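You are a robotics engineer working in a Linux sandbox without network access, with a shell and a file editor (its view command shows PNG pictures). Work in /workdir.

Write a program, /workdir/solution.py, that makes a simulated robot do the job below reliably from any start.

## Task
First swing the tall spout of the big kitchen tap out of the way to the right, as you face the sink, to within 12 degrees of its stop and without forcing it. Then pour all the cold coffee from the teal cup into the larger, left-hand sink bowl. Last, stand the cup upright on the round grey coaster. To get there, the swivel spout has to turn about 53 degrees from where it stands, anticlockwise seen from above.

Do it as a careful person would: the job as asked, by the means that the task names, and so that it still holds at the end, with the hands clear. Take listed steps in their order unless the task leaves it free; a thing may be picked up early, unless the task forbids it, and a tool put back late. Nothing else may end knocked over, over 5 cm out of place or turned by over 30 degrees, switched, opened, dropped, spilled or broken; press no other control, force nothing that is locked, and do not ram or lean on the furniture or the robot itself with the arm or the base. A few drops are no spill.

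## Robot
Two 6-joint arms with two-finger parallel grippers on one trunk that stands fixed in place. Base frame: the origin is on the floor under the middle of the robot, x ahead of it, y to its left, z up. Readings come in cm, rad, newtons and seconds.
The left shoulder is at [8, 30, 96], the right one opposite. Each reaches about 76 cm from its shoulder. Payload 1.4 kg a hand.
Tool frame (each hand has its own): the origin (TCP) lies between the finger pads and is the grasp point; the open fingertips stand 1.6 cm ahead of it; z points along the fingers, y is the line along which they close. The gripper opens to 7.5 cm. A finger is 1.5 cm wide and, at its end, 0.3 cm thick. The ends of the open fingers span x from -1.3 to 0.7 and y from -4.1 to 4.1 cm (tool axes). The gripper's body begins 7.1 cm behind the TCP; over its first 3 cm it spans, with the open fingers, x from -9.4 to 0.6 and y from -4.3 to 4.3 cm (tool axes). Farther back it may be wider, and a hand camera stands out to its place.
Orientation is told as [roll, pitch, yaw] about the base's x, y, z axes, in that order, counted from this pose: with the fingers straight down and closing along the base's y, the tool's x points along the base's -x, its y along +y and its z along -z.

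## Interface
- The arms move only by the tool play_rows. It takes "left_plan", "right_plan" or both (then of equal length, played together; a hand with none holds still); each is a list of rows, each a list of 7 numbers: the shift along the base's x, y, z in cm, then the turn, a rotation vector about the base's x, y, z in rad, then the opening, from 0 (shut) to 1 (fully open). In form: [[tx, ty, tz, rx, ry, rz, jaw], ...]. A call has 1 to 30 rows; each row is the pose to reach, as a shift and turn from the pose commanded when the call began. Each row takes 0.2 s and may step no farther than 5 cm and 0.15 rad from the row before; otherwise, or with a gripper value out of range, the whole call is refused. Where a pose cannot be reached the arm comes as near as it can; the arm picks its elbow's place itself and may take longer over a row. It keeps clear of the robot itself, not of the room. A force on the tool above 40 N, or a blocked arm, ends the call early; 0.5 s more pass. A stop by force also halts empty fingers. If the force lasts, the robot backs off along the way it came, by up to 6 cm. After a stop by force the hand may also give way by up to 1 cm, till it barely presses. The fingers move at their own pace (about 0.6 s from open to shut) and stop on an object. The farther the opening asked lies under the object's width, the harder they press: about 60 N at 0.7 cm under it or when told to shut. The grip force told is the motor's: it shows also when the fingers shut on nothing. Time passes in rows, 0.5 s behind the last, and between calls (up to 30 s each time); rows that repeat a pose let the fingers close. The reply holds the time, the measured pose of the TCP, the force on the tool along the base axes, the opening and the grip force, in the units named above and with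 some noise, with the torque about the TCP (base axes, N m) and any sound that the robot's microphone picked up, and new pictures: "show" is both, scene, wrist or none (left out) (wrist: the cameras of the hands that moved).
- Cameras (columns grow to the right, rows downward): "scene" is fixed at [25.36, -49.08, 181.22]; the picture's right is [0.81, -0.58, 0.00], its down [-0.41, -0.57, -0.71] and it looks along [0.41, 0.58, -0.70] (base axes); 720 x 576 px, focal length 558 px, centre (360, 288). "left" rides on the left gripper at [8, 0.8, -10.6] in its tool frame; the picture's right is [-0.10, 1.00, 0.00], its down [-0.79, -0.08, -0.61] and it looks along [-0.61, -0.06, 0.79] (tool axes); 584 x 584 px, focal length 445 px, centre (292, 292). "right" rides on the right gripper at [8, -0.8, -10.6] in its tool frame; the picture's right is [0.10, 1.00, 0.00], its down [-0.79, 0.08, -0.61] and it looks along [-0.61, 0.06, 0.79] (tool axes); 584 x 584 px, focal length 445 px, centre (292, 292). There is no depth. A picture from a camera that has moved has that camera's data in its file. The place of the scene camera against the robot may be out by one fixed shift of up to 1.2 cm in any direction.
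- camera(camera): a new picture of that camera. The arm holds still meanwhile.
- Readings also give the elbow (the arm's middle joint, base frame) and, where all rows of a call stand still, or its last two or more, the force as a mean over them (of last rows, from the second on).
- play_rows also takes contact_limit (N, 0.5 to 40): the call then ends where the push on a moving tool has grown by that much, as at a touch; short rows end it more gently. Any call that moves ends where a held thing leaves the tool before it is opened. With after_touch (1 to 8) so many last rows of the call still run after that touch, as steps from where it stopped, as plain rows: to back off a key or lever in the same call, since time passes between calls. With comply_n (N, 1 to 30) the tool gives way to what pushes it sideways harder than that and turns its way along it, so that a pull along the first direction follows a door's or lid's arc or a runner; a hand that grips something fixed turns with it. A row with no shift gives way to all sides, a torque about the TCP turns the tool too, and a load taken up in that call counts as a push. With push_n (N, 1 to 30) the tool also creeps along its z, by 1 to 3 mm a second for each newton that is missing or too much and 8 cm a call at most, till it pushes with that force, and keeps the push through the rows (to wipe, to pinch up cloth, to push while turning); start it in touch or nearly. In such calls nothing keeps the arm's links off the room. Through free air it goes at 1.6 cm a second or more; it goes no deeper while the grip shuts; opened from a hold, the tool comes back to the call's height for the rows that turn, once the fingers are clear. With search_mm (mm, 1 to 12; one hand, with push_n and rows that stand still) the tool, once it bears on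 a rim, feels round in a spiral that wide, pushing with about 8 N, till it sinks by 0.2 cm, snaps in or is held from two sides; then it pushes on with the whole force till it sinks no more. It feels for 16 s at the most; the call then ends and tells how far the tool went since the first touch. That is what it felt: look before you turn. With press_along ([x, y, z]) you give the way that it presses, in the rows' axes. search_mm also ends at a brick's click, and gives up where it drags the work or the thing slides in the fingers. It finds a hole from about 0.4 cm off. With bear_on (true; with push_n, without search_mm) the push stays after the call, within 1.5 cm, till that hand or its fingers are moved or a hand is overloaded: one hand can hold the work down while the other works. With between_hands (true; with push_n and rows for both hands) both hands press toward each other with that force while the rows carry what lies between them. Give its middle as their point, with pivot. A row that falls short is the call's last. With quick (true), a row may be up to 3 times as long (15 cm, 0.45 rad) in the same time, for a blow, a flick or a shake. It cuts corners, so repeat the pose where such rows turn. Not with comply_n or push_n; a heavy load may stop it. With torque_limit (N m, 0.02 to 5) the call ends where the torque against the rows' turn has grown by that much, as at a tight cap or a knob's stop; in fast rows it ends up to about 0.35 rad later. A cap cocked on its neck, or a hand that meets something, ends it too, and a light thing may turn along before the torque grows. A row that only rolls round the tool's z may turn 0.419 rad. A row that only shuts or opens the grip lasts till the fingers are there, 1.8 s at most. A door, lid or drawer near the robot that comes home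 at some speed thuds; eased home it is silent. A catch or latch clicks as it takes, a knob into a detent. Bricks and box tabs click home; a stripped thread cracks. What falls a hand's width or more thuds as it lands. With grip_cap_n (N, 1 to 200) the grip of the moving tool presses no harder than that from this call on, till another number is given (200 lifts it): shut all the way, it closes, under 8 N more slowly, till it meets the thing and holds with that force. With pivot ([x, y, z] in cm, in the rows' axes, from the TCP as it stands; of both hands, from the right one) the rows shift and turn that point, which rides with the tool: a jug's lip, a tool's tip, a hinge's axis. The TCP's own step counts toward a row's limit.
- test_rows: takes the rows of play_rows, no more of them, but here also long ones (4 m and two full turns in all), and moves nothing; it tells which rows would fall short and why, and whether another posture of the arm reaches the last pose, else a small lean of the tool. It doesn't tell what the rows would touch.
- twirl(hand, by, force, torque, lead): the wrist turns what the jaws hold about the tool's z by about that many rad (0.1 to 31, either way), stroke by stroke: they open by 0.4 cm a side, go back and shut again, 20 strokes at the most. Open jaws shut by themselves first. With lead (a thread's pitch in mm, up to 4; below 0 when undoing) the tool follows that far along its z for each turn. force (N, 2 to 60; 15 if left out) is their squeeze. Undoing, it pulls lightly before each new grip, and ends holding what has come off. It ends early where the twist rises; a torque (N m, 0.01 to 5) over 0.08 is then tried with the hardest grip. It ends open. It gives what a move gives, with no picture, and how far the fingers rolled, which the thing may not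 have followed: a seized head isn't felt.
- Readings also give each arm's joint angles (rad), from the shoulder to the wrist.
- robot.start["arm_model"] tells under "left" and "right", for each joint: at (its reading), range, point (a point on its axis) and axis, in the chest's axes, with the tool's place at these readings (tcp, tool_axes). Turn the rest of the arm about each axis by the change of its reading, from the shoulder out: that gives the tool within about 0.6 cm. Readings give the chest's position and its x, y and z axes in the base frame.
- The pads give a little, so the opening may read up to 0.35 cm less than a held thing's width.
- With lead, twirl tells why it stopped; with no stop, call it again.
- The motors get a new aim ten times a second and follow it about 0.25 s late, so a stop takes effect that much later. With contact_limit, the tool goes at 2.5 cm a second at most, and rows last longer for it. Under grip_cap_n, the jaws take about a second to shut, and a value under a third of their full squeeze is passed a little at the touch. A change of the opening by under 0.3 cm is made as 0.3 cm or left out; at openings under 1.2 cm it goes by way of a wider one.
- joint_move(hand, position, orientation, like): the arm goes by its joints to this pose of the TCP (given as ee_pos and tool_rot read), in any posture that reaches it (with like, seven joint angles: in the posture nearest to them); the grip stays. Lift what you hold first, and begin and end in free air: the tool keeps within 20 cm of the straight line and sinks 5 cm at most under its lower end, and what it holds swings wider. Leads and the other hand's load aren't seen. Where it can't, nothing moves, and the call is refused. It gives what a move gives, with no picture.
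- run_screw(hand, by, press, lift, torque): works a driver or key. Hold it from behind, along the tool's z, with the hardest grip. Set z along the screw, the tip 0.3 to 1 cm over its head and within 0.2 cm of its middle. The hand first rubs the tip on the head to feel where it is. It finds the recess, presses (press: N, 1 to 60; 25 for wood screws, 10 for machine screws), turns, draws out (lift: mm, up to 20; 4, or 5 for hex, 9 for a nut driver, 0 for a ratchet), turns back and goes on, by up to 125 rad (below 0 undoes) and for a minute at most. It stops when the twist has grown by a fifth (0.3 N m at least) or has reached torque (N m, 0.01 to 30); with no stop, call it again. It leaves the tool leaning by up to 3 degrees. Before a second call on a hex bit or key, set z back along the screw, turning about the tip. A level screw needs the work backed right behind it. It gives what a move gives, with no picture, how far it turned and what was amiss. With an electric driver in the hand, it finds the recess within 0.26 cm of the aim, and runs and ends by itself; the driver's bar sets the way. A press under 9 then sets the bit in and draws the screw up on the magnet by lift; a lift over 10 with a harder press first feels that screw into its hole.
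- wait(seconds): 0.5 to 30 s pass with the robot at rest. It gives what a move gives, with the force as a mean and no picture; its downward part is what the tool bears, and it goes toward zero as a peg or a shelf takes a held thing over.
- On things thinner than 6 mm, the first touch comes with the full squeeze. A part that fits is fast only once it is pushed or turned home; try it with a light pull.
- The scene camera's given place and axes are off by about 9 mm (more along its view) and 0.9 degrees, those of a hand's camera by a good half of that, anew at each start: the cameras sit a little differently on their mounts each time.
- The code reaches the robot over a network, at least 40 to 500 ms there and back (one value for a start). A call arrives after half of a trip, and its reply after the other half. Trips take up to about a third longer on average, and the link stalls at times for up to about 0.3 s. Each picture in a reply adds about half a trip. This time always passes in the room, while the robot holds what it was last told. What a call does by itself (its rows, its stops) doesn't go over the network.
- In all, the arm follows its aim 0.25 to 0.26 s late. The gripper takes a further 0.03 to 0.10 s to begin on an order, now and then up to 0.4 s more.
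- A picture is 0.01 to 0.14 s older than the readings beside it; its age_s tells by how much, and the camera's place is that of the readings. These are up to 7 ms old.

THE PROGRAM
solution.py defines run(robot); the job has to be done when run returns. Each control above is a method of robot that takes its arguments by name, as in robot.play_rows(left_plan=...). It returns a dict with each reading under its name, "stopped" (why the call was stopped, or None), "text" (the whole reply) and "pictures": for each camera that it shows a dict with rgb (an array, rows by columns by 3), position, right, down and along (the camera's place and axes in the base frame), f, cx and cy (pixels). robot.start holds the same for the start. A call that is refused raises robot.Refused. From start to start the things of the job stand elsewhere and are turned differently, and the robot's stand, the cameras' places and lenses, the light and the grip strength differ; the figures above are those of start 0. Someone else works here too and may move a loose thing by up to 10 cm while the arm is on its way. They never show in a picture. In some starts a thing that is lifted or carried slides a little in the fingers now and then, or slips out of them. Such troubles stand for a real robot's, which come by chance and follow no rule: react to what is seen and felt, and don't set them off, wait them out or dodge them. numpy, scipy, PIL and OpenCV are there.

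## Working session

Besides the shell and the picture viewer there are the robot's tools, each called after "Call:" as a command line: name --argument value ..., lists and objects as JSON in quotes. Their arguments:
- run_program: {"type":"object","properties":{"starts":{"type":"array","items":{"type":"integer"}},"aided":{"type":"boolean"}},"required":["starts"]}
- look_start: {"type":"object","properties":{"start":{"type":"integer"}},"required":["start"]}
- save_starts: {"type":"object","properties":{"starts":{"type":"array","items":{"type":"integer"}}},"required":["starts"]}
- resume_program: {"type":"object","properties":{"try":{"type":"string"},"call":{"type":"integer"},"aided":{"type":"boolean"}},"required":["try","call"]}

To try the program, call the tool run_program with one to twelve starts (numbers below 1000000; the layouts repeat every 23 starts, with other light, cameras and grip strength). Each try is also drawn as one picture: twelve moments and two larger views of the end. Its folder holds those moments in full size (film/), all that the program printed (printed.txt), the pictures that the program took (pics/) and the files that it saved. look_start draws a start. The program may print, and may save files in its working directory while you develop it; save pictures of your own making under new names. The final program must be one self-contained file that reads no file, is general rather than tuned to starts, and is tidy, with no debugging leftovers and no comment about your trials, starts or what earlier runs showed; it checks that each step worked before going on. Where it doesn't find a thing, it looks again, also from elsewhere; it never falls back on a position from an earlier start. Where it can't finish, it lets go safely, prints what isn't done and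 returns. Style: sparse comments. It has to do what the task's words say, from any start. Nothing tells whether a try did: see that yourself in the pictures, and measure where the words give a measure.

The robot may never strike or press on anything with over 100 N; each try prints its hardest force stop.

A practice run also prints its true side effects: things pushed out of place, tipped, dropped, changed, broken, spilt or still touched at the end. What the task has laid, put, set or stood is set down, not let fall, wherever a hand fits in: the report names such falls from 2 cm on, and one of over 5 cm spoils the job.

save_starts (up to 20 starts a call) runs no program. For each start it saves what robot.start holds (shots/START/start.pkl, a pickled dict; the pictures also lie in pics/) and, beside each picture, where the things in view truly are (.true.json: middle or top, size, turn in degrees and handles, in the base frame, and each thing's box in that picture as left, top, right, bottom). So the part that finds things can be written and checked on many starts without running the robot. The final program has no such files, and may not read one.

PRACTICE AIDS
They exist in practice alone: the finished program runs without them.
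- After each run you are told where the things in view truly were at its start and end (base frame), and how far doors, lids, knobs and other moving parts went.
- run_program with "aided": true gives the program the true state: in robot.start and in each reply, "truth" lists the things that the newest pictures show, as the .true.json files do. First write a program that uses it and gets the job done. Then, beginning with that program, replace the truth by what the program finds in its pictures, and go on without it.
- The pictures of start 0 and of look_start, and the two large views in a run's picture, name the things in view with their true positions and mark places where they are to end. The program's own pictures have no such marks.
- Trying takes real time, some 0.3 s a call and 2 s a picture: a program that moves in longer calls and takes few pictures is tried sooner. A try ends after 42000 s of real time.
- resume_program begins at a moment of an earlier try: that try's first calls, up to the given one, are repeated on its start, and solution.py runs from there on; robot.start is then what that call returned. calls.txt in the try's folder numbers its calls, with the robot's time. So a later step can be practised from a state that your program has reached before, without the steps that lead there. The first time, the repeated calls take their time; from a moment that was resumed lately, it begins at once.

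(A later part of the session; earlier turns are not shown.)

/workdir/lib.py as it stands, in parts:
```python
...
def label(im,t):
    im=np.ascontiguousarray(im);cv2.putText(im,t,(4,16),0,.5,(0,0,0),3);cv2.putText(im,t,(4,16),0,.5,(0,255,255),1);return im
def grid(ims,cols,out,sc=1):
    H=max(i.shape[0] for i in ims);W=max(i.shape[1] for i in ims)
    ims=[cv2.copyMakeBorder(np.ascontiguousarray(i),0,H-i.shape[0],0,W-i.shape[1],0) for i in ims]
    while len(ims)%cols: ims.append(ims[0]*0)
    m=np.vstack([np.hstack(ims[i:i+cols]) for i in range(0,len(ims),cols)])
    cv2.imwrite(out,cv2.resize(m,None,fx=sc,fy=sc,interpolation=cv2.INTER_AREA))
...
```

View /workdir/v/a.png

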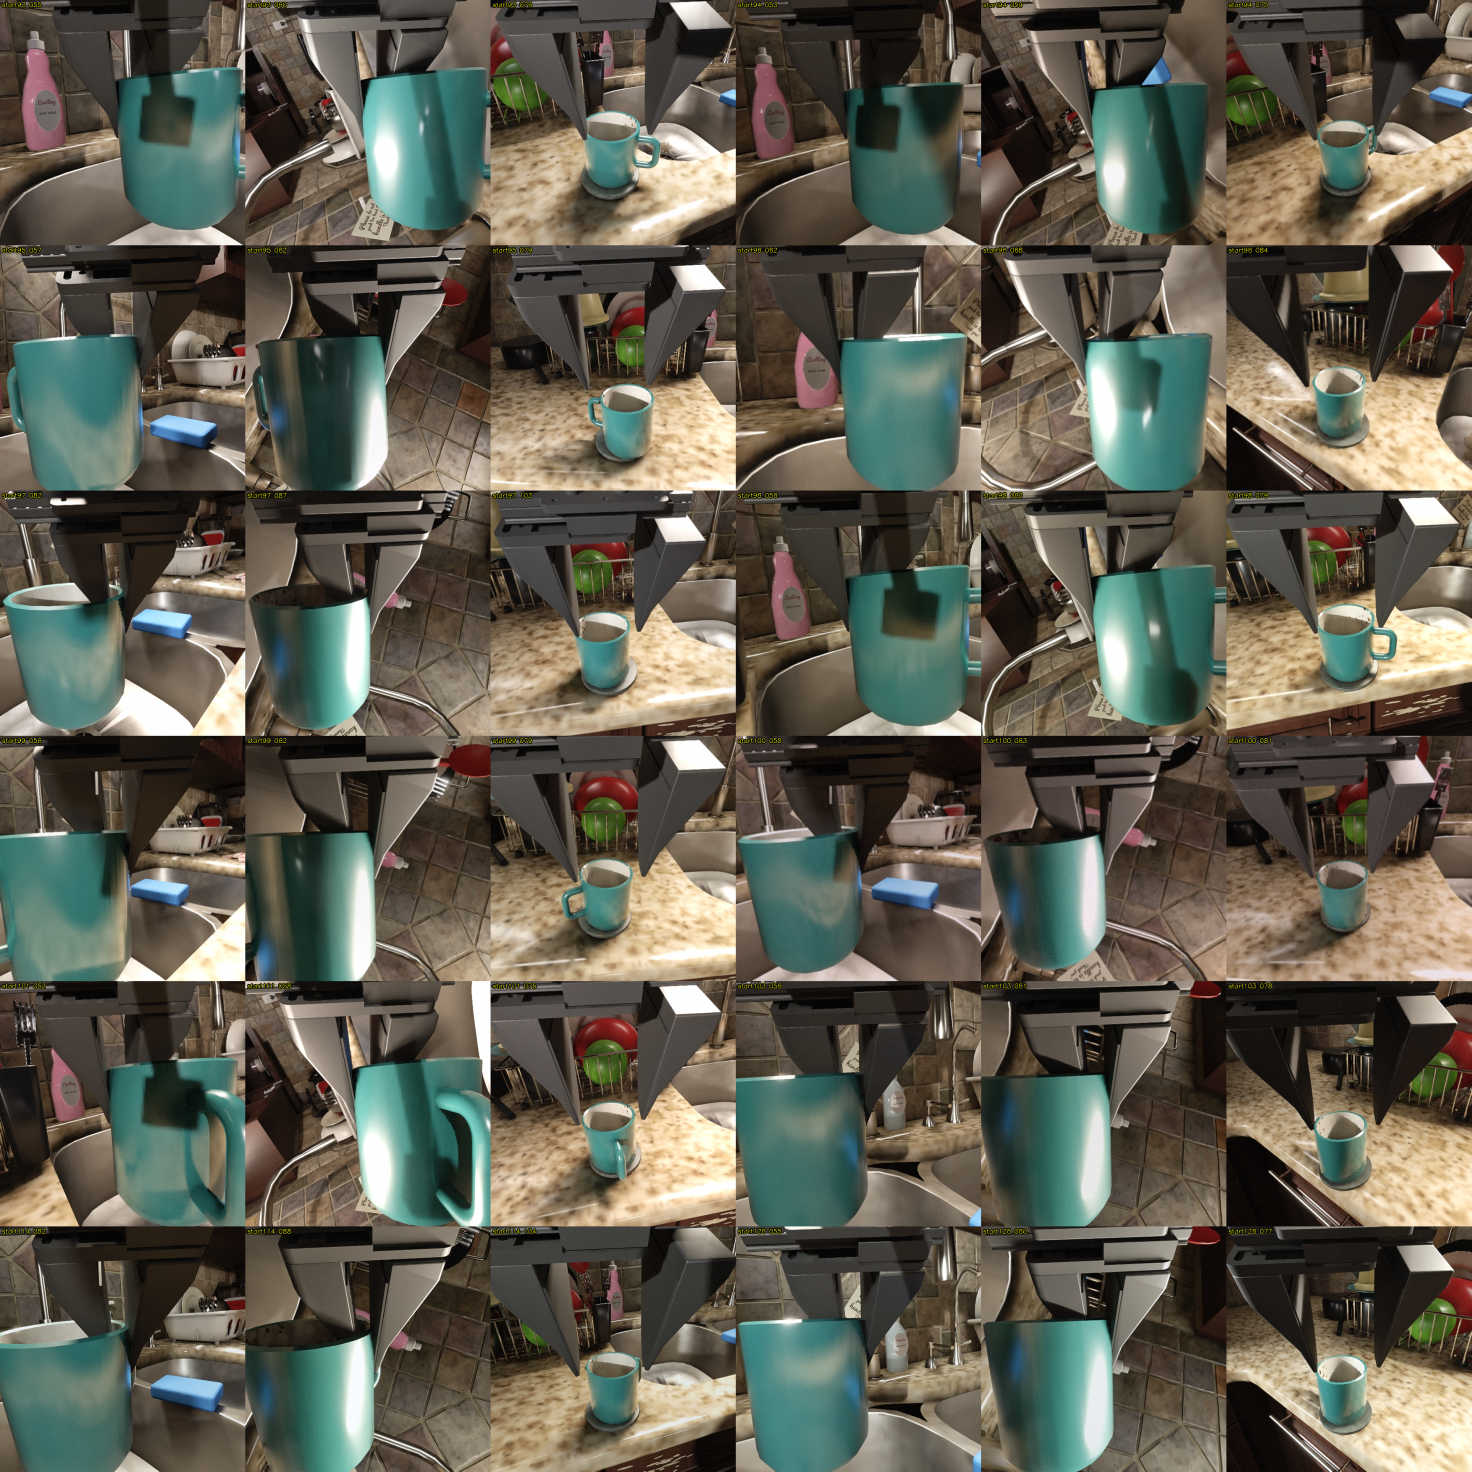

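```bash
cd /workdir && sed -n 1,573p solution.py
```

```text
"""Swing the tap's spout aside, empty the teal cup into the big bowl, stand the cup on the coaster."""
import copy
import itertools
from collections import namedtuple

import cv2
import numpy as np
from scipy.spatial.transform import Rotation

# Lengths in cm, angles in rad, forces in N.
DEG = np.pi / 180
UP = np.array([0.0, 0.0, 1.0])
SIDE = {"left": 1.0, "right": -1.0}

COUNTER = 91.5
SPOUT_REACH, SPOUT_GRIP_HEIGHT = 24.5, 19.6
BOWL_FROM_TAP = np.array([-28.2, 8.7, 0.0])
CUP_RADIUS, CUP_HEIGHT, CUP_WALL = 3.7, 8.5, 0.4
COASTER_RADIUS, COASTER_HEIGHT = 4.5, 0.6

Pose = namedtuple("Pose", "pos axes")


def turn(vector):
    return Rotation.from_rotvec(np.asarray(vector, float)).as_matrix()


def rotvec(matrix):
    return Rotation.from_matrix(matrix).as_rotvec()


def about(axis, angle):
    return turn(angle * np.eye(3)["xyz".index(axis)])


def heading(angle):
    return np.array([np.cos(angle), np.sin(angle), 0.0])


def bearing(vector):
    return np.arctan2(vector[1], vector[0])


def wrap(angle):
    return (angle + np.pi) % (2 * np.pi) - np.pi


def unit(v):
    return v / (np.linalg.norm(v, axis=-1, keepdims=True) + 1e-9)


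def apart(a, b):
    return np.hypot(a[0] - b[0], a[1] - b[1])


# ---------------------------------------------------------------- arms

TOOL_DOWN = np.diag([-1.0, 1.0, -1.0])
FULL_OPENING = 7.5
UPPER_ARM, FOREARM, FOREARM_BEND, WRIST_LINK = 26.4, 25.22, 0.2403, 7.38
WRIST_IN_TOOL = np.array([-4.35, 0.0, -16.66])
JOINT_LOW = np.array([-2.55, -1.5, 0.48, -1.51, -1.51, -2.04])
JOINT_HIGH = np.array([2.55, 2.03, 3.02, 1.51, 1.51, 2.04])
STIFFNESS = np.array([80.0, 80.0, 80.0, 10.0, 10.0, 10.0]) * 100
STICTION = np.array([0.15, 0.7, 0.7, 0.45, 0.25, 0.15]) * DEG


class Stopped(Exception):
    """The robot ended a move early."""


def tool(yaw, lean, roll=0.0):
    """Tool axes: facing yaw, leaning forward from straight down, rolled about the fingers."""
    return about("z", yaw) @ about("y", -lean) @ TOOL_DOWN @ about("z", roll)


def chain(a, b):
    return Pose(a.pos + a.axes @ b.pos, a.axes @ b.axes)


def inverse(a):
    return Pose(-a.pos @ a.axes, a.axes.T)


def shifted(a, shift):
    return Pose(a.pos + shift, a.axes)


def between(a, b, t):
    return Pose(a.pos + t * (b.pos - a.pos), turn(t * rotvec(b.axes @ a.axes.T)) @ a.axes)


def rows_needed(a, b, step, swing):
    return max(np.linalg.norm(b.pos - a.pos) / step, np.linalg.norm(rotvec(b.axes @ a.axes.T)) / swing)


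class Arm:
    """Moves one arm, allowing for the sag and friction of its soft joints."""

    def __init__(self, robot, hand):
        self.robot, self.hand = robot, hand
        self.root = np.array([6.0, 30.0 * SIDE[hand], 96.0])
        self.load, self.load_at = 0.0, np.zeros(3)
        self.mount = np.zeros(3)
        self.read(robot.start)
        self.jaw = self.width
        self.restart(0.0)

    def read(self, reply):
        axes = Rotation.from_euler("xyz", reply[self.hand + "_tool_rot"]).as_matrix() @ TOOL_DOWN
        self.pose = Pose(np.array(reply[self.hand + "_ee_pos"], float), axes)
        self.width = reply[self.hand + "_gripper_width"]

    def restart(self, drag):
        """Takes the commanded pose anew from the measured one."""
        self.aim, self.angles = self.pose, self.joints(self.pose)[0]
        self.trim, self.drag = np.zeros(6), np.zeros(6) + drag
        self.sent = self.forward(self.angles + self.drag * STICTION)

    def azimuth(self, point):
        return bearing(point - self.root)

    def forward(self, q):
        """Joints: azimuth, shoulder, elbow, wrist pitch, wrist yaw, roll."""
        slopes = np.array([q[1], q[1] + q[2] - FOREARM_BEND, q[1] + q[2] + q[3]])
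        links = np.array([UPPER_ARM, FOREARM, WRIST_LINK])
        wrist = np.array([2.0 + links @ np.sin(slopes), 0.0, links @ np.cos(slopes)])
        swing = about("z", q[0])
        axes = swing @ about("y", slopes[2] - np.pi) @ about("x", q[4]) @ TOOL_DOWN @ about("z", q[5])
        return Pose(self.root + swing @ wrist - axes @ WRIST_IN_TOOL, axes)

    def joints(self, pose):
        """Elbow-up joints for a pose or the nearest one in reach, and the room left to the nearest limit."""
        wrist = pose.pos + pose.axes @ WRIST_IN_TOOL - self.root
        local = about("z", -bearing(wrist)) @ pose.axes
        yaw = np.arcsin(np.clip(local[1, 2], -1, 1))
        pitch = np.pi + wrap(np.arctan2(local[0, 2], local[2, 2]) - np.pi)
        rest = (about("y", pitch - np.pi) @ about("x", yaw) @ TOOL_DOWN).T @ local
        out = np.hypot(wrist[0], wrist[1]) - 2.0 - WRIST_LINK * np.sin(pitch)
        rise = wrist[2] - WRIST_LINK * np.cos(pitch)
        cosine = (out ** 2 + rise ** 2 - UPPER_ARM ** 2 - FOREARM ** 2) / (2 * UPPER_ARM * FOREARM)
        elbow = np.clip(np.arccos(np.clip(cosine, -1, 1)) + FOREARM_BEND, JOINT_LOW[2], JOINT_HIGH[2])
        bend = elbow - FOREARM_BEND
        shoulder = np.arctan2(out, rise) - np.arctan2(FOREARM * np.sin(bend), UPPER_ARM + FOREARM * np.cos(bend))
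        q = np.array([bearing(wrist), shoulder, elbow, pitch - shoulder - elbow, yaw, bearing(rest[:, 0])])
        return q, min((q - JOINT_LOW).min(), (JOINT_HIGH - q).min())

    def reaches(self, *poses):
        return all(self.joints(pose)[1] > 0.08 for pose in poses)

    def sag(self, q):
        """Turn of each joint that holds the load up."""
        nudged = [self.forward(q + 1e-3 * e) for e in np.vstack([np.zeros(6), np.eye(6)])] if self.load else []
        heights = np.array([(pose.pos + pose.axes @ self.load_at)[2] for pose in nudged] or [0.0] * 7)
        return self.load * (heights[1:] - heights[0]) / 1e-3 / STIFFNESS

    def command(self, pose):
        q = self.joints(pose)[0]
        self.drag = np.clip(self.drag + (q - self.angles) / (0.5 * DEG), -1, 1)
        self.trim = self.trim * np.exp(-np.abs(q - self.angles).max() / (20 * DEG))
        self.angles = q
        return self.forward(np.clip(q + self.sag(q) + self.drag * STICTION + self.trim, JOINT_LOW, JOINT_HIGH))

    def play(self, poses, load=None, **options):
        """Passes through the poses, a row each; the expected load changes evenly on the way."""
        path = [self.sent]
        loads = np.linspace(self.load, self.load if load is None else load, len(poses) + 1)[1:]
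        for pose, self.load in zip(poses, loads):
            start, goal = path[-1], self.command(pose)
            n = int(rows_needed(start, goal, 4.8, 0.14)) + 1
            path += [between(start, goal, (k + 1) / n) for k in range(n)]
        path.append(path[-1])
        self.aim = poses[-1]
        for part in np.array_split(np.arange(1, len(path)), (len(path) + 28) // 30):
            rows = [np.r_[path[k].pos - self.sent.pos, rotvec(path[k].axes @ self.sent.axes.T),
                          min(1.0, self.jaw / FULL_OPENING)].tolist() for k in part]
            reply = self.robot.play_rows(**{self.hand + "_plan": rows}, **options)
            self.sent = path[part[-1]]
            self.read(reply)
            if reply["stopped"]:
                self.restart(0.0)
                raise Stopped(reply["stopped"])

    def move(self, goal, step=3.0, swing=0.1, **options):
        """A straight move that starts and ends softly."""
        n = int(1.5 * rows_needed(self.aim, goal, step, swing)) + 2
        self.play([between(self.aim, goal, (1 - np.cos(np.pi * (k + 1) / n)) / 2) for k in range(n)], **options)

    def settle(self, tolerance=0.45):
        """Trims the command till the tool is read where it is meant to be; the trim fades as the arm moves on."""
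        for _ in range(3):
            if rows_needed(self.pose, self.aim, tolerance, 4 * tolerance * DEG) < 1:
                break
            self.trim = np.clip(self.trim + 0.8 * (self.angles - self.joints(self.pose)[0]), -5 * DEG, 5 * DEG)
            self.play([self.aim])

    def grip(self, opening, rows=4, **options):
        self.jaw = opening
        self.play([self.aim] * rows, **options)


# ---------------------------------------------------------------- shapes

def outline(points, radius=0.0, weight=1.0):
    """Edge rows: point, tangent, signed tube radius, weight."""
    points = np.asarray(points, float)
    rows = np.zeros((len(points), 8))
    rows[:, :3], rows[:, 3:6] = points, unit(np.gradient(points, axis=0))
    rows[:, 6], rows[:, 7] = radius, weight
    return rows


def tube(points, radius, weight=1.0):
    return np.vstack([outline(points, radius, weight), outline(points, -np.asarray(radius), weight)])


def line(a, b, n):
    return np.linspace(a, b, 2 * n + 1)[1::2]


def arc(radius, z, n, middle=0.0, half=np.pi):
    a = line(middle - half, middle + half, n)
    return np.stack([radius * np.cos(a), radius * np.sin(a), np.full(n, z)], 1)


def rounded_box(x0, x1, y0, y1, z, corner, n):
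    ring = arc(corner, z, 4 * n)
    ring[:, 0] += np.where(ring[:, 0] > 0, x1 - corner, x0 + corner)
    ring[:, 1] += np.where(ring[:, 1] > 0, y1 - corner, y0 + corner)
    sides = [line(ring[k * n - 1], ring[k * n % (4 * n)], n // 2) for k in range(1, 5)]
    return np.vstack([outline(part) for part in np.split(ring, 4) + sides])


def tap_edges(gap):
    """The tap over its pivot, with the spout along x.

    Streaks on the chrome look like its outline, so lines a gap outside the outline count against a fit.
    """
    a = line(0, np.pi, 24)
    bow = np.stack([SPOUT_REACH / 2 * (1 - np.cos(a)), 0 * a, 26.9 + 10.25 * np.sin(a)], 1)
    foot, stem = line([0, 0, 1.5], [0, 0, 12.3], 8), line([0, 0, 13], [0, 0, 27], 10)
    head, flare = line([SPOUT_REACH, 0, 25.8], [SPOUT_REACH, 0, 17.45], 12), line(1.12, 1.63, 12)
    tubes = [tube(foot, 1.95), tube(stem, 1.04), tube(bow, 1.04), tube(head, flare, 1.5)]
    ends = [outline(arc(1.6, 17.45, 12) + [SPOUT_REACH, 0, 0], weight=2.5), outline(arc(1.9, 12.3, 6, 0, 1), weight=2)]
    outside = [tube(foot[::2], 1.95 + 1.5 * gap, -1.2), tube(stem[::2], 1.04 + 1.5 * gap, -1.2),
               tube(bow[1::2], 1.04 + 1.2 * gap, -1.2), tube(head, flare + gap, -0.9)]
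    return np.vstack(tubes + ends + outside)


def sink_edges():
    """Both bowls and the tap's foot, from the tap's pivot; x points to the wall."""
    return np.vstack([
        rounded_box(-49.5, -6.7, -12.2, 29.7, -4, 12, 10), rounded_box(-49.5, -11.8, -42.7, -14.6, -4, 9, 6),
        outline(line([-49.8, 20, 0], [-49.8, -33, 0], 16)), outline(line([-58.2, 40, -1], [-58.2, -40, -1], 16)),
        tube(line([0, 0, 1.5], [0, 0, 12.3], 6), 1.95), tube(line([0, 0, 13], [0, 0, 27], 6), 1.04)])


def finger_edges(width):
    """Both fingers in the tool frame."""
    rows = []
    for side in (1, -1):
        for a, b, n in (((0.85, 0.14, 1.4), (0.85, 0.64, -1.45), 6), ((0.85, 0.64, -1.45), (0.85, 1.7, -4), 12),
                        ((-0.55, 0, 1.4), (-3.52, 0, -2.8), 14), ((0.85, 0.17, 1.4), (0.85, 0.17, -4.5), 8)):
            rows.append(outline((line(a, b, n) + [0, width / 2, 0]) * [1, side, 1]))
    return np.vstack(rows)


def gripper_hulls(width):
    finger = np.array([[0.9, 0.3, 1.6], [-0.6, 0, 1.6], [0.9, 0.7, -1.4], [0.9, 2.6, -6], [0.9, 0, -7], [-7, 0, -7]])
    finger = finger + [0, width / 2, 0]
    return finger, finger * [1, -1, 1], np.array([[0.9, y, z] for y in (-7, 7) for z in (-6.1, -9.5)])


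# ---------------------------------------------------------------- pictures

Shape = namedtuple("Shape", "edges spots tint", defaults=(None, None))
Fit = namedtuple("Fit", "pos yaw skew edges fill")


class View:
    """A picture in which known shapes are sought.

    A placing has seven numbers: position, yaw, and the skew, the small turn about the anchor
    by which the camera truly stands off its given pose.
    """

    def __init__(self, picture, anchor=None, shift=0.0):
        self.pos = np.array(picture["position"], float) + shift
        self.axes = np.array([picture["right"], picture["down"], picture["along"]], float)
        self.f, self.centre = picture["f"], np.array([picture["cx"], picture["cy"]]) - 0.5
        self.anchor, self.skew = (self.pos, 0.8 * DEG) if anchor is None else (anchor, 3 * DEG)
        r, g, b = cv2.split(np.log(cv2.GaussianBlur(np.asarray(picture["rgb"], np.float32), (0, 0), 0.9) + 25))
        self.colour = np.dstack([(r + g + b) / 3, 1.5 * (r - g), 0.75 * (r + g) - 1.5 * b])
        gx, gy = (cv2.Sobel(self.colour, cv2.CV_32F, *d, scale=0.125) for d in ((1, 0), (0, 1)))
        self.tensor = np.dstack([(gx * gx - gy * gy).sum(2), 2 * (gx * gy).sum(2), (gx * gx + gy * gy).sum(2)])
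        self.free = np.ones(r.shape, np.float32)

    def within(self, frame):
        """The same view, told in another frame."""
        view = copy.copy(self)
        view.pos, view.anchor = (self.pos - frame.pos) @ frame.axes, (self.anchor - frame.pos) @ frame.axes
        view.axes = self.axes @ frame.axes
        return view

    def levelled(self, skew):
        """The same view, with a skew taken out."""
        view = copy.copy(self)
        view.pos, view.axes = self.anchor + turn(skew) @ (self.pos - self.anchor), self.axes @ turn(-skew)
        return view

    def pixels(self, local):
        return self.centre + self.f * local[..., :2] / np.maximum(local[..., 2:], 0.5)

    def project(self, points):
        return self.pixels((points - self.pos) @ self.axes.T)

    def hide(self, points, margin=4):
        hull = cv2.convexHull(self.project(points).clip(-5000, 5000).astype(np.int32))
        cv2.fillConvexPoly(self.free, hull, 0.0)
        cv2.polylines(self.free, [hull], True, 0.0, 2 * margin)

    def sample(self, image, uv):
        flat = uv.reshape(-1, 2).astype(np.float32)
        rows = np.pad(flat, ((0, -len(flat) % 1024), (0, 0))).reshape(-1, 1024, 2)
        out = cv2.remap(image, rows, None, cv2.INTER_LINEAR).reshape(-1, *image.shape[2:])
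        return out[:len(flat)].reshape(uv.shape[:-1] + image.shape[2:])

    def frames(self, placings):
        """Origins and transposed axes of placings, in the camera's frame."""
        seen = self.axes @ turn(-placings[:, 4:])
        origin = (seen @ (placings[:, :3] - self.anchor)[..., None])[..., 0] + self.axes @ (self.anchor - self.pos)
        axes = seen @ turn(placings[:, 3:4] * UP)
        return origin[:, None].astype(np.float32), axes.transpose(0, 2, 1).astype(np.float32)

    def spots(self, points, placings):
        origin, axes = self.frames(placings)
        return self.pixels(points[:, :3].astype(np.float32) @ axes + origin)

    def contour(self, edges, placings):
        """Pixels and pixel normals of the edges, for each placing."""
        origin, axes = self.frames(placings)
        edges = edges.astype(np.float32)
        points, along, radius = edges[:, :3] @ axes + origin, edges[:, 3:6] @ axes, edges[:, 6:7]
        if radius.any():
            across = np.cross(along, points)
            ratio = np.minimum(radius ** 2 / (across ** 2).sum(-1, keepdims=True), 0.9)
            sideways = np.sign(radius) * np.sqrt(ratio * (1 - ratio))
            points = points + sideways * across - ratio * np.cross(across, along)
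        step = unit(along[..., :2] * points[..., 2:] - points[..., :2] * along[..., 2:])
        return self.pixels(points), np.stack([-step[..., 1], step[..., 0]], -1)

    def in_sight(self, shape, pos, yaw):
        """The part of a shape that this view would show at a place."""
        placing = np.r_[pos, yaw, 0, 0, 0][None]
        free = cv2.erode(self.free, np.ones((9, 9), np.uint8), borderValue=0)
        edges = self.sample(free, self.contour(shape.edges, placing)[0][0]) > 0.5
        spots = self.sample(free, self.spots(shape.spots, placing)[0]) > 0.5
        return Shape(shape.edges[edges], shape.spots[spots], shape.tint) if min(edges.sum(), spots.sum()) > 8 else None

    def directions(self, blur):
        field = self.tensor[..., :2] / (self.tensor[..., 2:] + 0.025 ** 2) * self.free[..., None]
        return cv2.GaussianBlur(field, (0, 0), blur) * np.float32(max(1.0, blur / 1.5) ** 0.7)

    def support(self, field, edges, placings):
        """How well the picture's edges run along the given ones, from -1 to 1."""
        uv, n = self.contour(edges, placings)
        seen = self.sample(field, uv)
        fit = seen[..., 0] * (n[..., 0] ** 2 - n[..., 1] ** 2) + 2 * seen[..., 1] * n[..., 0] * n[..., 1]
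        return fit @ edges[:, 7] / edges[:, 7].clip(0).sum()

    def fill(self, tint, spots, placings):
        """How well a tint from -1 to 1 agrees with the signs of the spots' weights."""
        return self.sample(tint, self.spots(spots, placings)) @ spots[:, 3] / np.abs(spots[:, 3]).sum()

    def slopes(self, edges, placing, sigma):
        """Pixels by which each edge moves across itself for one sigma of each number."""
        uv, n = self.contour(edges, placing + 0.02 * np.vstack([0 * sigma, np.diag(sigma)]))
        return ((uv[1:] - uv[0]) * n[0]).sum(-1).T / 0.02

    def refine(self, edges, placing, guess, sigma):
        edges = edges[edges[:, 7] > 0]
        for span in (5, 4, 3, 2, 2):
            uv, n = (a[0] for a in self.contour(edges, placing[None]))
            steps = np.linspace(-span, span, 25)
            probes = uv[:, None] + steps[:, None] * n[:, None]
            t = self.sample(self.tensor, probes)
            across = t[..., 0] * (n[:, :1] ** 2 - n[:, 1:] ** 2) + 2 * t[..., 1] * n[:, :1] * n[:, 1:]
            strength = np.sqrt(np.maximum(across, 0)) * self.sample(self.free, probes)
            inner = strength[:, 1:-1]
            peak = inner * (inner >= strength[:, :-2]) * (inner >= strength[:, 2:])
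            merit = peak / (peak + 0.04) * np.exp(-(steps[1:-1] / span) ** 2)
            offset, trust = steps[1:-1][merit.argmax(1)], merit.max(1) * edges[:, 7]
            slopes, step = self.slopes(edges, placing, sigma), np.zeros(7)
            for scale in (span, span / 2, span / 3, span / 3):
                w = 0.5 * trust / (1 + ((slopes @ step - offset) / scale) ** 2) ** 2
                step = np.linalg.solve(slopes.T @ (slopes * w[:, None]) + np.eye(7),
                                       slopes.T @ (w * offset) - (placing - guess) / sigma)
            placing = placing + step * sigma
        return placing

    def locate(self, shape, pos, spread, yaw=0.0, yaw_spread=1e-3, skew=None, tries=4000):
        """The best placing of a shape near a guess: many random ones, of which the best climb uphill."""
        random = np.random.default_rng(0)
        guess = np.r_[pos, yaw, 0, 0, 0]
        sigma = np.r_[spread, yaw_spread, np.ones(3) * (self.skew if skew is None else skew)]
        tint = shape.tint(self) * self.free if shape.tint else None

        def merit(placings, field):
            total = self.support(field, shape.edges, placings) - 0.004 * (((placings - guess) / sigma) ** 2).sum(1)
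            return total + 0.6 * self.fill(tint, shape.spots, placings) if shape.tint else total

        pool = guess + sigma * random.standard_normal((tries, 7))
        field = self.directions(4.0)
        merits = np.concatenate([merit(part, field) for part in np.array_split(pool, tries // 1000)])
        for keep, blur in ((60, 4.0), (50, 3.0), (30, 3.0), (20, 2.0), (12, 2.0), (8, 1.2), (6, 1.2)):
            pool, field = pool[np.argsort(-merits)[:keep]], self.directions(blur)
            slopes = self.slopes(shape.edges, pool[0], sigma) / blur
            shake = np.linalg.cholesky(np.linalg.inv(slopes.T @ slopes / len(slopes) + 4 * np.eye(7)))
            brood = pool[:, None] + sigma * (random.standard_normal((keep, 40, 7)) @ shake.T)
            brood[:, 0] = pool
            merits = merit(brood.reshape(-1, 7), field).reshape(keep, -1)
            pool, merits = brood[np.arange(keep), merits.argmax(1)], merits.max(1)
        pool, field = np.array([self.refine(shape.edges, p, guess, sigma) for p in pool]), self.directions(0.7)
        best = pool[merit(pool, field).argmax()][None]
        fill = self.fill(tint, shape.spots, best)[0] if shape.tint else 0.0
        return Fit(best[0, :3], best[0, 3], best[0, 4:], self.support(field, shape.edges, best)[0], fill)


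def balanced(view):
    """Lightness, redness and yellowness against those of the counter, which fills most of a view."""
    usual = np.percentile(view.colour[::4, ::4][view.free[::4, ::4] > 0], 60, axis=0)
    return cv2.split(view.colour - usual.astype(np.float32))


def teal(view):
    _, red, yellow = balanced(view)
    return np.clip(np.minimum.reduce([-red - 0.18, 0.5 * (0.2 - yellow), yellow - 1.3 * red + 0.2]) / 0.1, -1, 1)


def grey(view):
    light, red, yellow = balanced(view)
    return np.clip(np.minimum.reduce([-red - 0.5 * yellow - 0.1, 1.5 * (red + 0.3), 0.5 * (light + 0.7)]) / 0.12, -1, 1)


def streaked(view):
    return view.directions(1.5)[..., 0]


def weighted(points, weight):
    return np.c_[points, np.full(len(points), weight / len(points))]


def cup_shape(front=1.0):
    """A cup over the middle of its foot, seen from x."""
    edges = [outline(arc(CUP_RADIUS, CUP_HEIGHT - 0.1, 28)), outline(arc(CUP_RADIUS - CUP_WALL, CUP_HEIGHT, 28)),
             tube(line([0, 0, 0.8], [0, 0, CUP_HEIGHT], 12), CUP_RADIUS, 1.5),
             outline(arc(CUP_RADIUS - 0.1, 0.1, 12, 0, 1.1))]
    wall = np.vstack([arc(CUP_RADIUS, z, 7, 0, front) for z in (1.5, 3.5, 5.5, 7.3)])
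    beside = np.array([[0, y, z] for y in (-5.5, -4.6, 4.6, 5.5) for z in (1, 3, 5, 7, 9)])
    above = np.array([[x, y, CUP_HEIGHT + z] for x, z in ((0, 0.4), (-CUP_RADIUS, 1.2)) for y in (-2, 0, 2)])
    return Shape(np.vstack(edges), np.vstack([weighted(wall, 1), weighted(beside, -0.5), weighted(above, -0.5)]), teal)


def near_cup_shape():
    """A cup seen from beside its rim, as it is when in the fingers."""
    return cup_shape(0.6)._replace(edges=np.vstack([
        outline(arc(CUP_RADIUS - 0.05, CUP_HEIGHT - 0.05, 20, 0, 1.1)),
        outline(arc(CUP_RADIUS - 0.25, 0.1, 20, 0, 1.1)),
        tube(line([0, 0, 0.8], [0, 0, CUP_HEIGHT - 0.3], 14), CUP_RADIUS)]))


def coaster_shape():
    inside = np.vstack([arc(r, COASTER_HEIGHT, n) for r, n in ((1, 4), (2.5, 10), (3.8, 16))])
    around = np.vstack([arc(r, 0, 20) for r in (5.4, 6.4)])
    edges = [outline(arc(COASTER_RADIUS, COASTER_HEIGHT, 40)), outline(arc(COASTER_RADIUS, 0, 12, 0, 1.2))]
    return Shape(np.vstack(edges), np.vstack([weighted(inside, 1), weighted(around, -1)]), grey)


def tap_shape(gap):
    head = np.vstack([arc(0.8, z, 7) for z in np.arange(18.0, 26.0)]) + [SPOUT_REACH, 0, 0]
    return Shape(tap_edges(gap), weighted(head, 1), streaked)


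CUP, NEAR_CUP, COASTER, SINK = cup_shape(), near_cup_shape(), coaster_shape(), Shape(sink_edges())


def find_round(view, shape, guess, spread):
    """A cup or coaster on the counter, sought twice as its outline depends on the side it is seen from."""
    for reach, tries in ((spread, 8000 if spread > 3 else 3000), (1.0, 1000)):
        guess = np.r_[guess[:2], COUNTER]
        fit = view.locate(shape, guess, [reach, reach, 0.7], bearing(view.pos - guess), tries=tries)
        guess = fit.pos
    return fit


def find_cup(view, guess, spread):
    fit = find_round(view, CUP, guess, spread)
    return fit if fit.edges > 0.3 and fit.fill > 0.3 else None


def without_teal(view):
    view = copy.copy(view)
    view.free = view.free * (cv2.erode(balanced(view)[1], np.ones((5, 5))) > -0.45)
    return view


def find_coaster(view, guess, spread):
    fit = find_round(without_teal(view), COASTER, guess, spread)
    return fit if fit.edges > 0.45 and fit.fill > 0.1 and fit.edges + fit.fill > 0.75 else None


def find_sink(view):
    fit = view.locate(SINK, [90, 0, COUNTER], [15, 20, 0.8], 0.0, 4 * DEG, tries=16000)
    return fit if fit.edges > 0.2 else None


def find_tap(view, guess, spread, yaw, yaw_spread):
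    shape = tap_shape(max(0.5, 3.5 * np.linalg.norm(guess - view.pos) / view.f))
    rough = view.locate(shape, np.r_[guess[:2], COUNTER], [spread, spread, 0.7], yaw, yaw_spread, tries=12000)
    again = view.locate(shape, np.r_[rough.pos[:2], COUNTER], [spread / 2, spread / 2, 0.7], rough.yaw, 2 * DEG)
    fit = max(rough, again, key=lambda fit: fit.edges + 0.3 * fit.fill)
    return fit if fit.edges > 0.3 and fit.fill > 0.35 and abs(fit.yaw - yaw) < 3 * yaw_spread else None


def cup_hull():
    return np.vstack([arc(CUP_RADIUS, z, 24) for z in (0, CUP_HEIGHT)])


def find_handle(view, cup):
    """Direction in which the cup's handle points."""
    view = view.levelled(cup.skew)
    loop = np.vstack([line([4, 0, 6.8], [6.4, 0, 6.8], 5), line([6.8, 0, 6.4], [6.8, 0, 2.6], 5),
                      line([6.4, 0, 2.2], [4, 0, 2.2], 5)])
    edges = np.vstack([tube(part, 0.5) for part in np.split(loop, 3)])
    body = copy.copy(view)
    body.free = view.free.copy()
    body.hide(cup.pos + cup_hull())
    angles = np.arange(0, 360, 4) * DEG
    placings = np.array([np.r_[cup.pos, angle, 0, 0, 0] for angle in angles])
    front = np.cos(angles - bearing(view.pos - cup.pos)) > 0
    merit = np.where(front, *(v.support(v.directions(1.5), edges, placings) for v in (view, body)))
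    merit += view.fill(teal(view) * body.free, weighted(loop, 1), placings)
    return angles[merit.argmax()]


def find_held(view, frame, spread):
    """How a cup at the fingers lies in the frame where it is expected, or None."""
    view = view.within(frame)
    view.free = np.ones_like(view.free)
    shape = view.in_sight(NEAR_CUP, np.zeros(3), bearing(view.pos))
    fits = []
    for wider in (1, 3) if shape else ():
        skew = np.array([4, 2 + 2 * wider, 0.5]) * DEG
        fits.append(view.locate(shape, np.zeros(3), wider * np.array(spread), bearing(view.pos), skew=skew))
        if fits[0].edges > 0.55:
            break
    fit = max(fits, key=lambda fit: fit.edges, default=None)
    if not fit or fit.edges < 0.25 or fit.fill < 0.3:
        return None
    return Pose(view.anchor + turn(-fit.skew) @ (fit.pos - view.anchor), turn(-fit.skew))


def find_covered(view, cup):
    """The coaster under or beside a standing cup, from the part of it that shows."""
    view = without_teal(view.levelled(cup.skew))
    view.hide(cup.pos + cup_hull(), 2)
    under, yaw = cup.pos - COASTER_HEIGHT * UP, bearing(view.pos - cup.pos)
    rough = view.locate(COASTER, under, [3.5, 3.5, 0.3], yaw, skew=0.5 * DEG, tries=6000)
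    shape = view.in_sight(COASTER, rough.pos, yaw)
    fit = shape and view.locate(shape, np.r_[rough.pos[:2], under[2]], [1.0, 1.0, 0.3], yaw, skew=DEG, tries=2000)
    return fit if fit and fit.edges > 0.55 and fit.fill > 0.05 else None
```

```bash
cd /workdir && ls runs/020_start95/pics | grep png | tr '\n' ' ' && cat offl.py && python - <<'EOF'
from lib import *
r='runs/020_start95'
fs=sorted(glob.glob(r+'/pics/*_left.png'))
ims=[label(cv2.imread(f)[::-1,::-1].copy(),os.path.basename(f)) for f in (fs[2],fs[-3],fs[-2],fs[-1])]
im=cv2.imread(fs[-1])[::-1,::-1]
ims.append(cv2.resize(im[310:540,205:435],(584,584),interpolation=cv2.INTER_CUBIC))
im=cv2.imread(sorted(glob.glob(r+'/film/*.png'))[-1]); hsv=cv2.cvtColor(im,cv2.COLOR_BGR2HSV)
m=((hsv[...,0]>75)&(hsv[...,0]<95)&(hsv[...,1]>80)&(hsv[...,2]>60)).astype('uint8')
n,l,s,c=cv2.connectedComponentsWithStats(m); k=1+np.argmax(s[1:,4]); u,v=c[k].astype(int)
ims.append(cv2.resize(im[v-40:v+30,u-35:u+35],(584,584),interpolation=cv2.INTER_CUBIC))
grid(ims,3,'v/a.png',0.8)
EOF
```

```text
000_left.png 000_right.png 000_scene.png 003_right.png 007_left.png 008_scene.png 011_right.png 013_right.png 026_right.png 029_scene.png 031_left.png 032_scene.png 033_scene.png 035_left.png 038_left.png 040_left.png 044_left.png 046_left.png 050_left.png 057_left.png 062_left.png 066_scene.png 067_left.png 070_left.png 079_left.png from lib import *
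def load(run,tag):
    f=glob.glob(f'{run}/pics/{tag}_*.json')[0]
    p=json.load(open(f));p['rgb']=cv2.imread(f[:-4]+'png')[:,:,::-1].copy()
    return p,os.path.basename(f)[4:-5]
def hand_view(run,tag,start,mount=np.zeros(3),width=7.5):
    p,hand=load(run,tag)
    s=pickle.load(open(f'shots/{start}/start.pkl','rb'))
    ax=Rotation.from_euler("xyz", s[hand + "_tool_rot"]).as_matrix() @ TOOL_DOWN
    tcp=Pose(np.array(s[hand+'_ee_pos']),ax)
    cam=lambda p:Pose(np.array(p['position'],float),Rotation.from_matrix(np.array([p['right'],p['down'],p['along']]).T).as_matrix())
    pose=chain(cam(p),chain(inverse(cam(s['pictures'][hand])),tcp))
    v=View(p,pose.pos,pose.axes@mount)
    for h in gripper_hulls(width): v.hide(pose.pos+h@pose.axes.T)
    return v,pose,p
def mount_of(run,tag,start):
    v,pose,p=hand_view(run,tag,start)
    v=v.within(pose);v.free=np.ones_like(v.free)
    fit=v.locate(Shape(finger_edges(7.5)), np.zeros(3), [0.5] * 3, skew=0.1 * DEG)
    return -fit.pos,fit.edges
```

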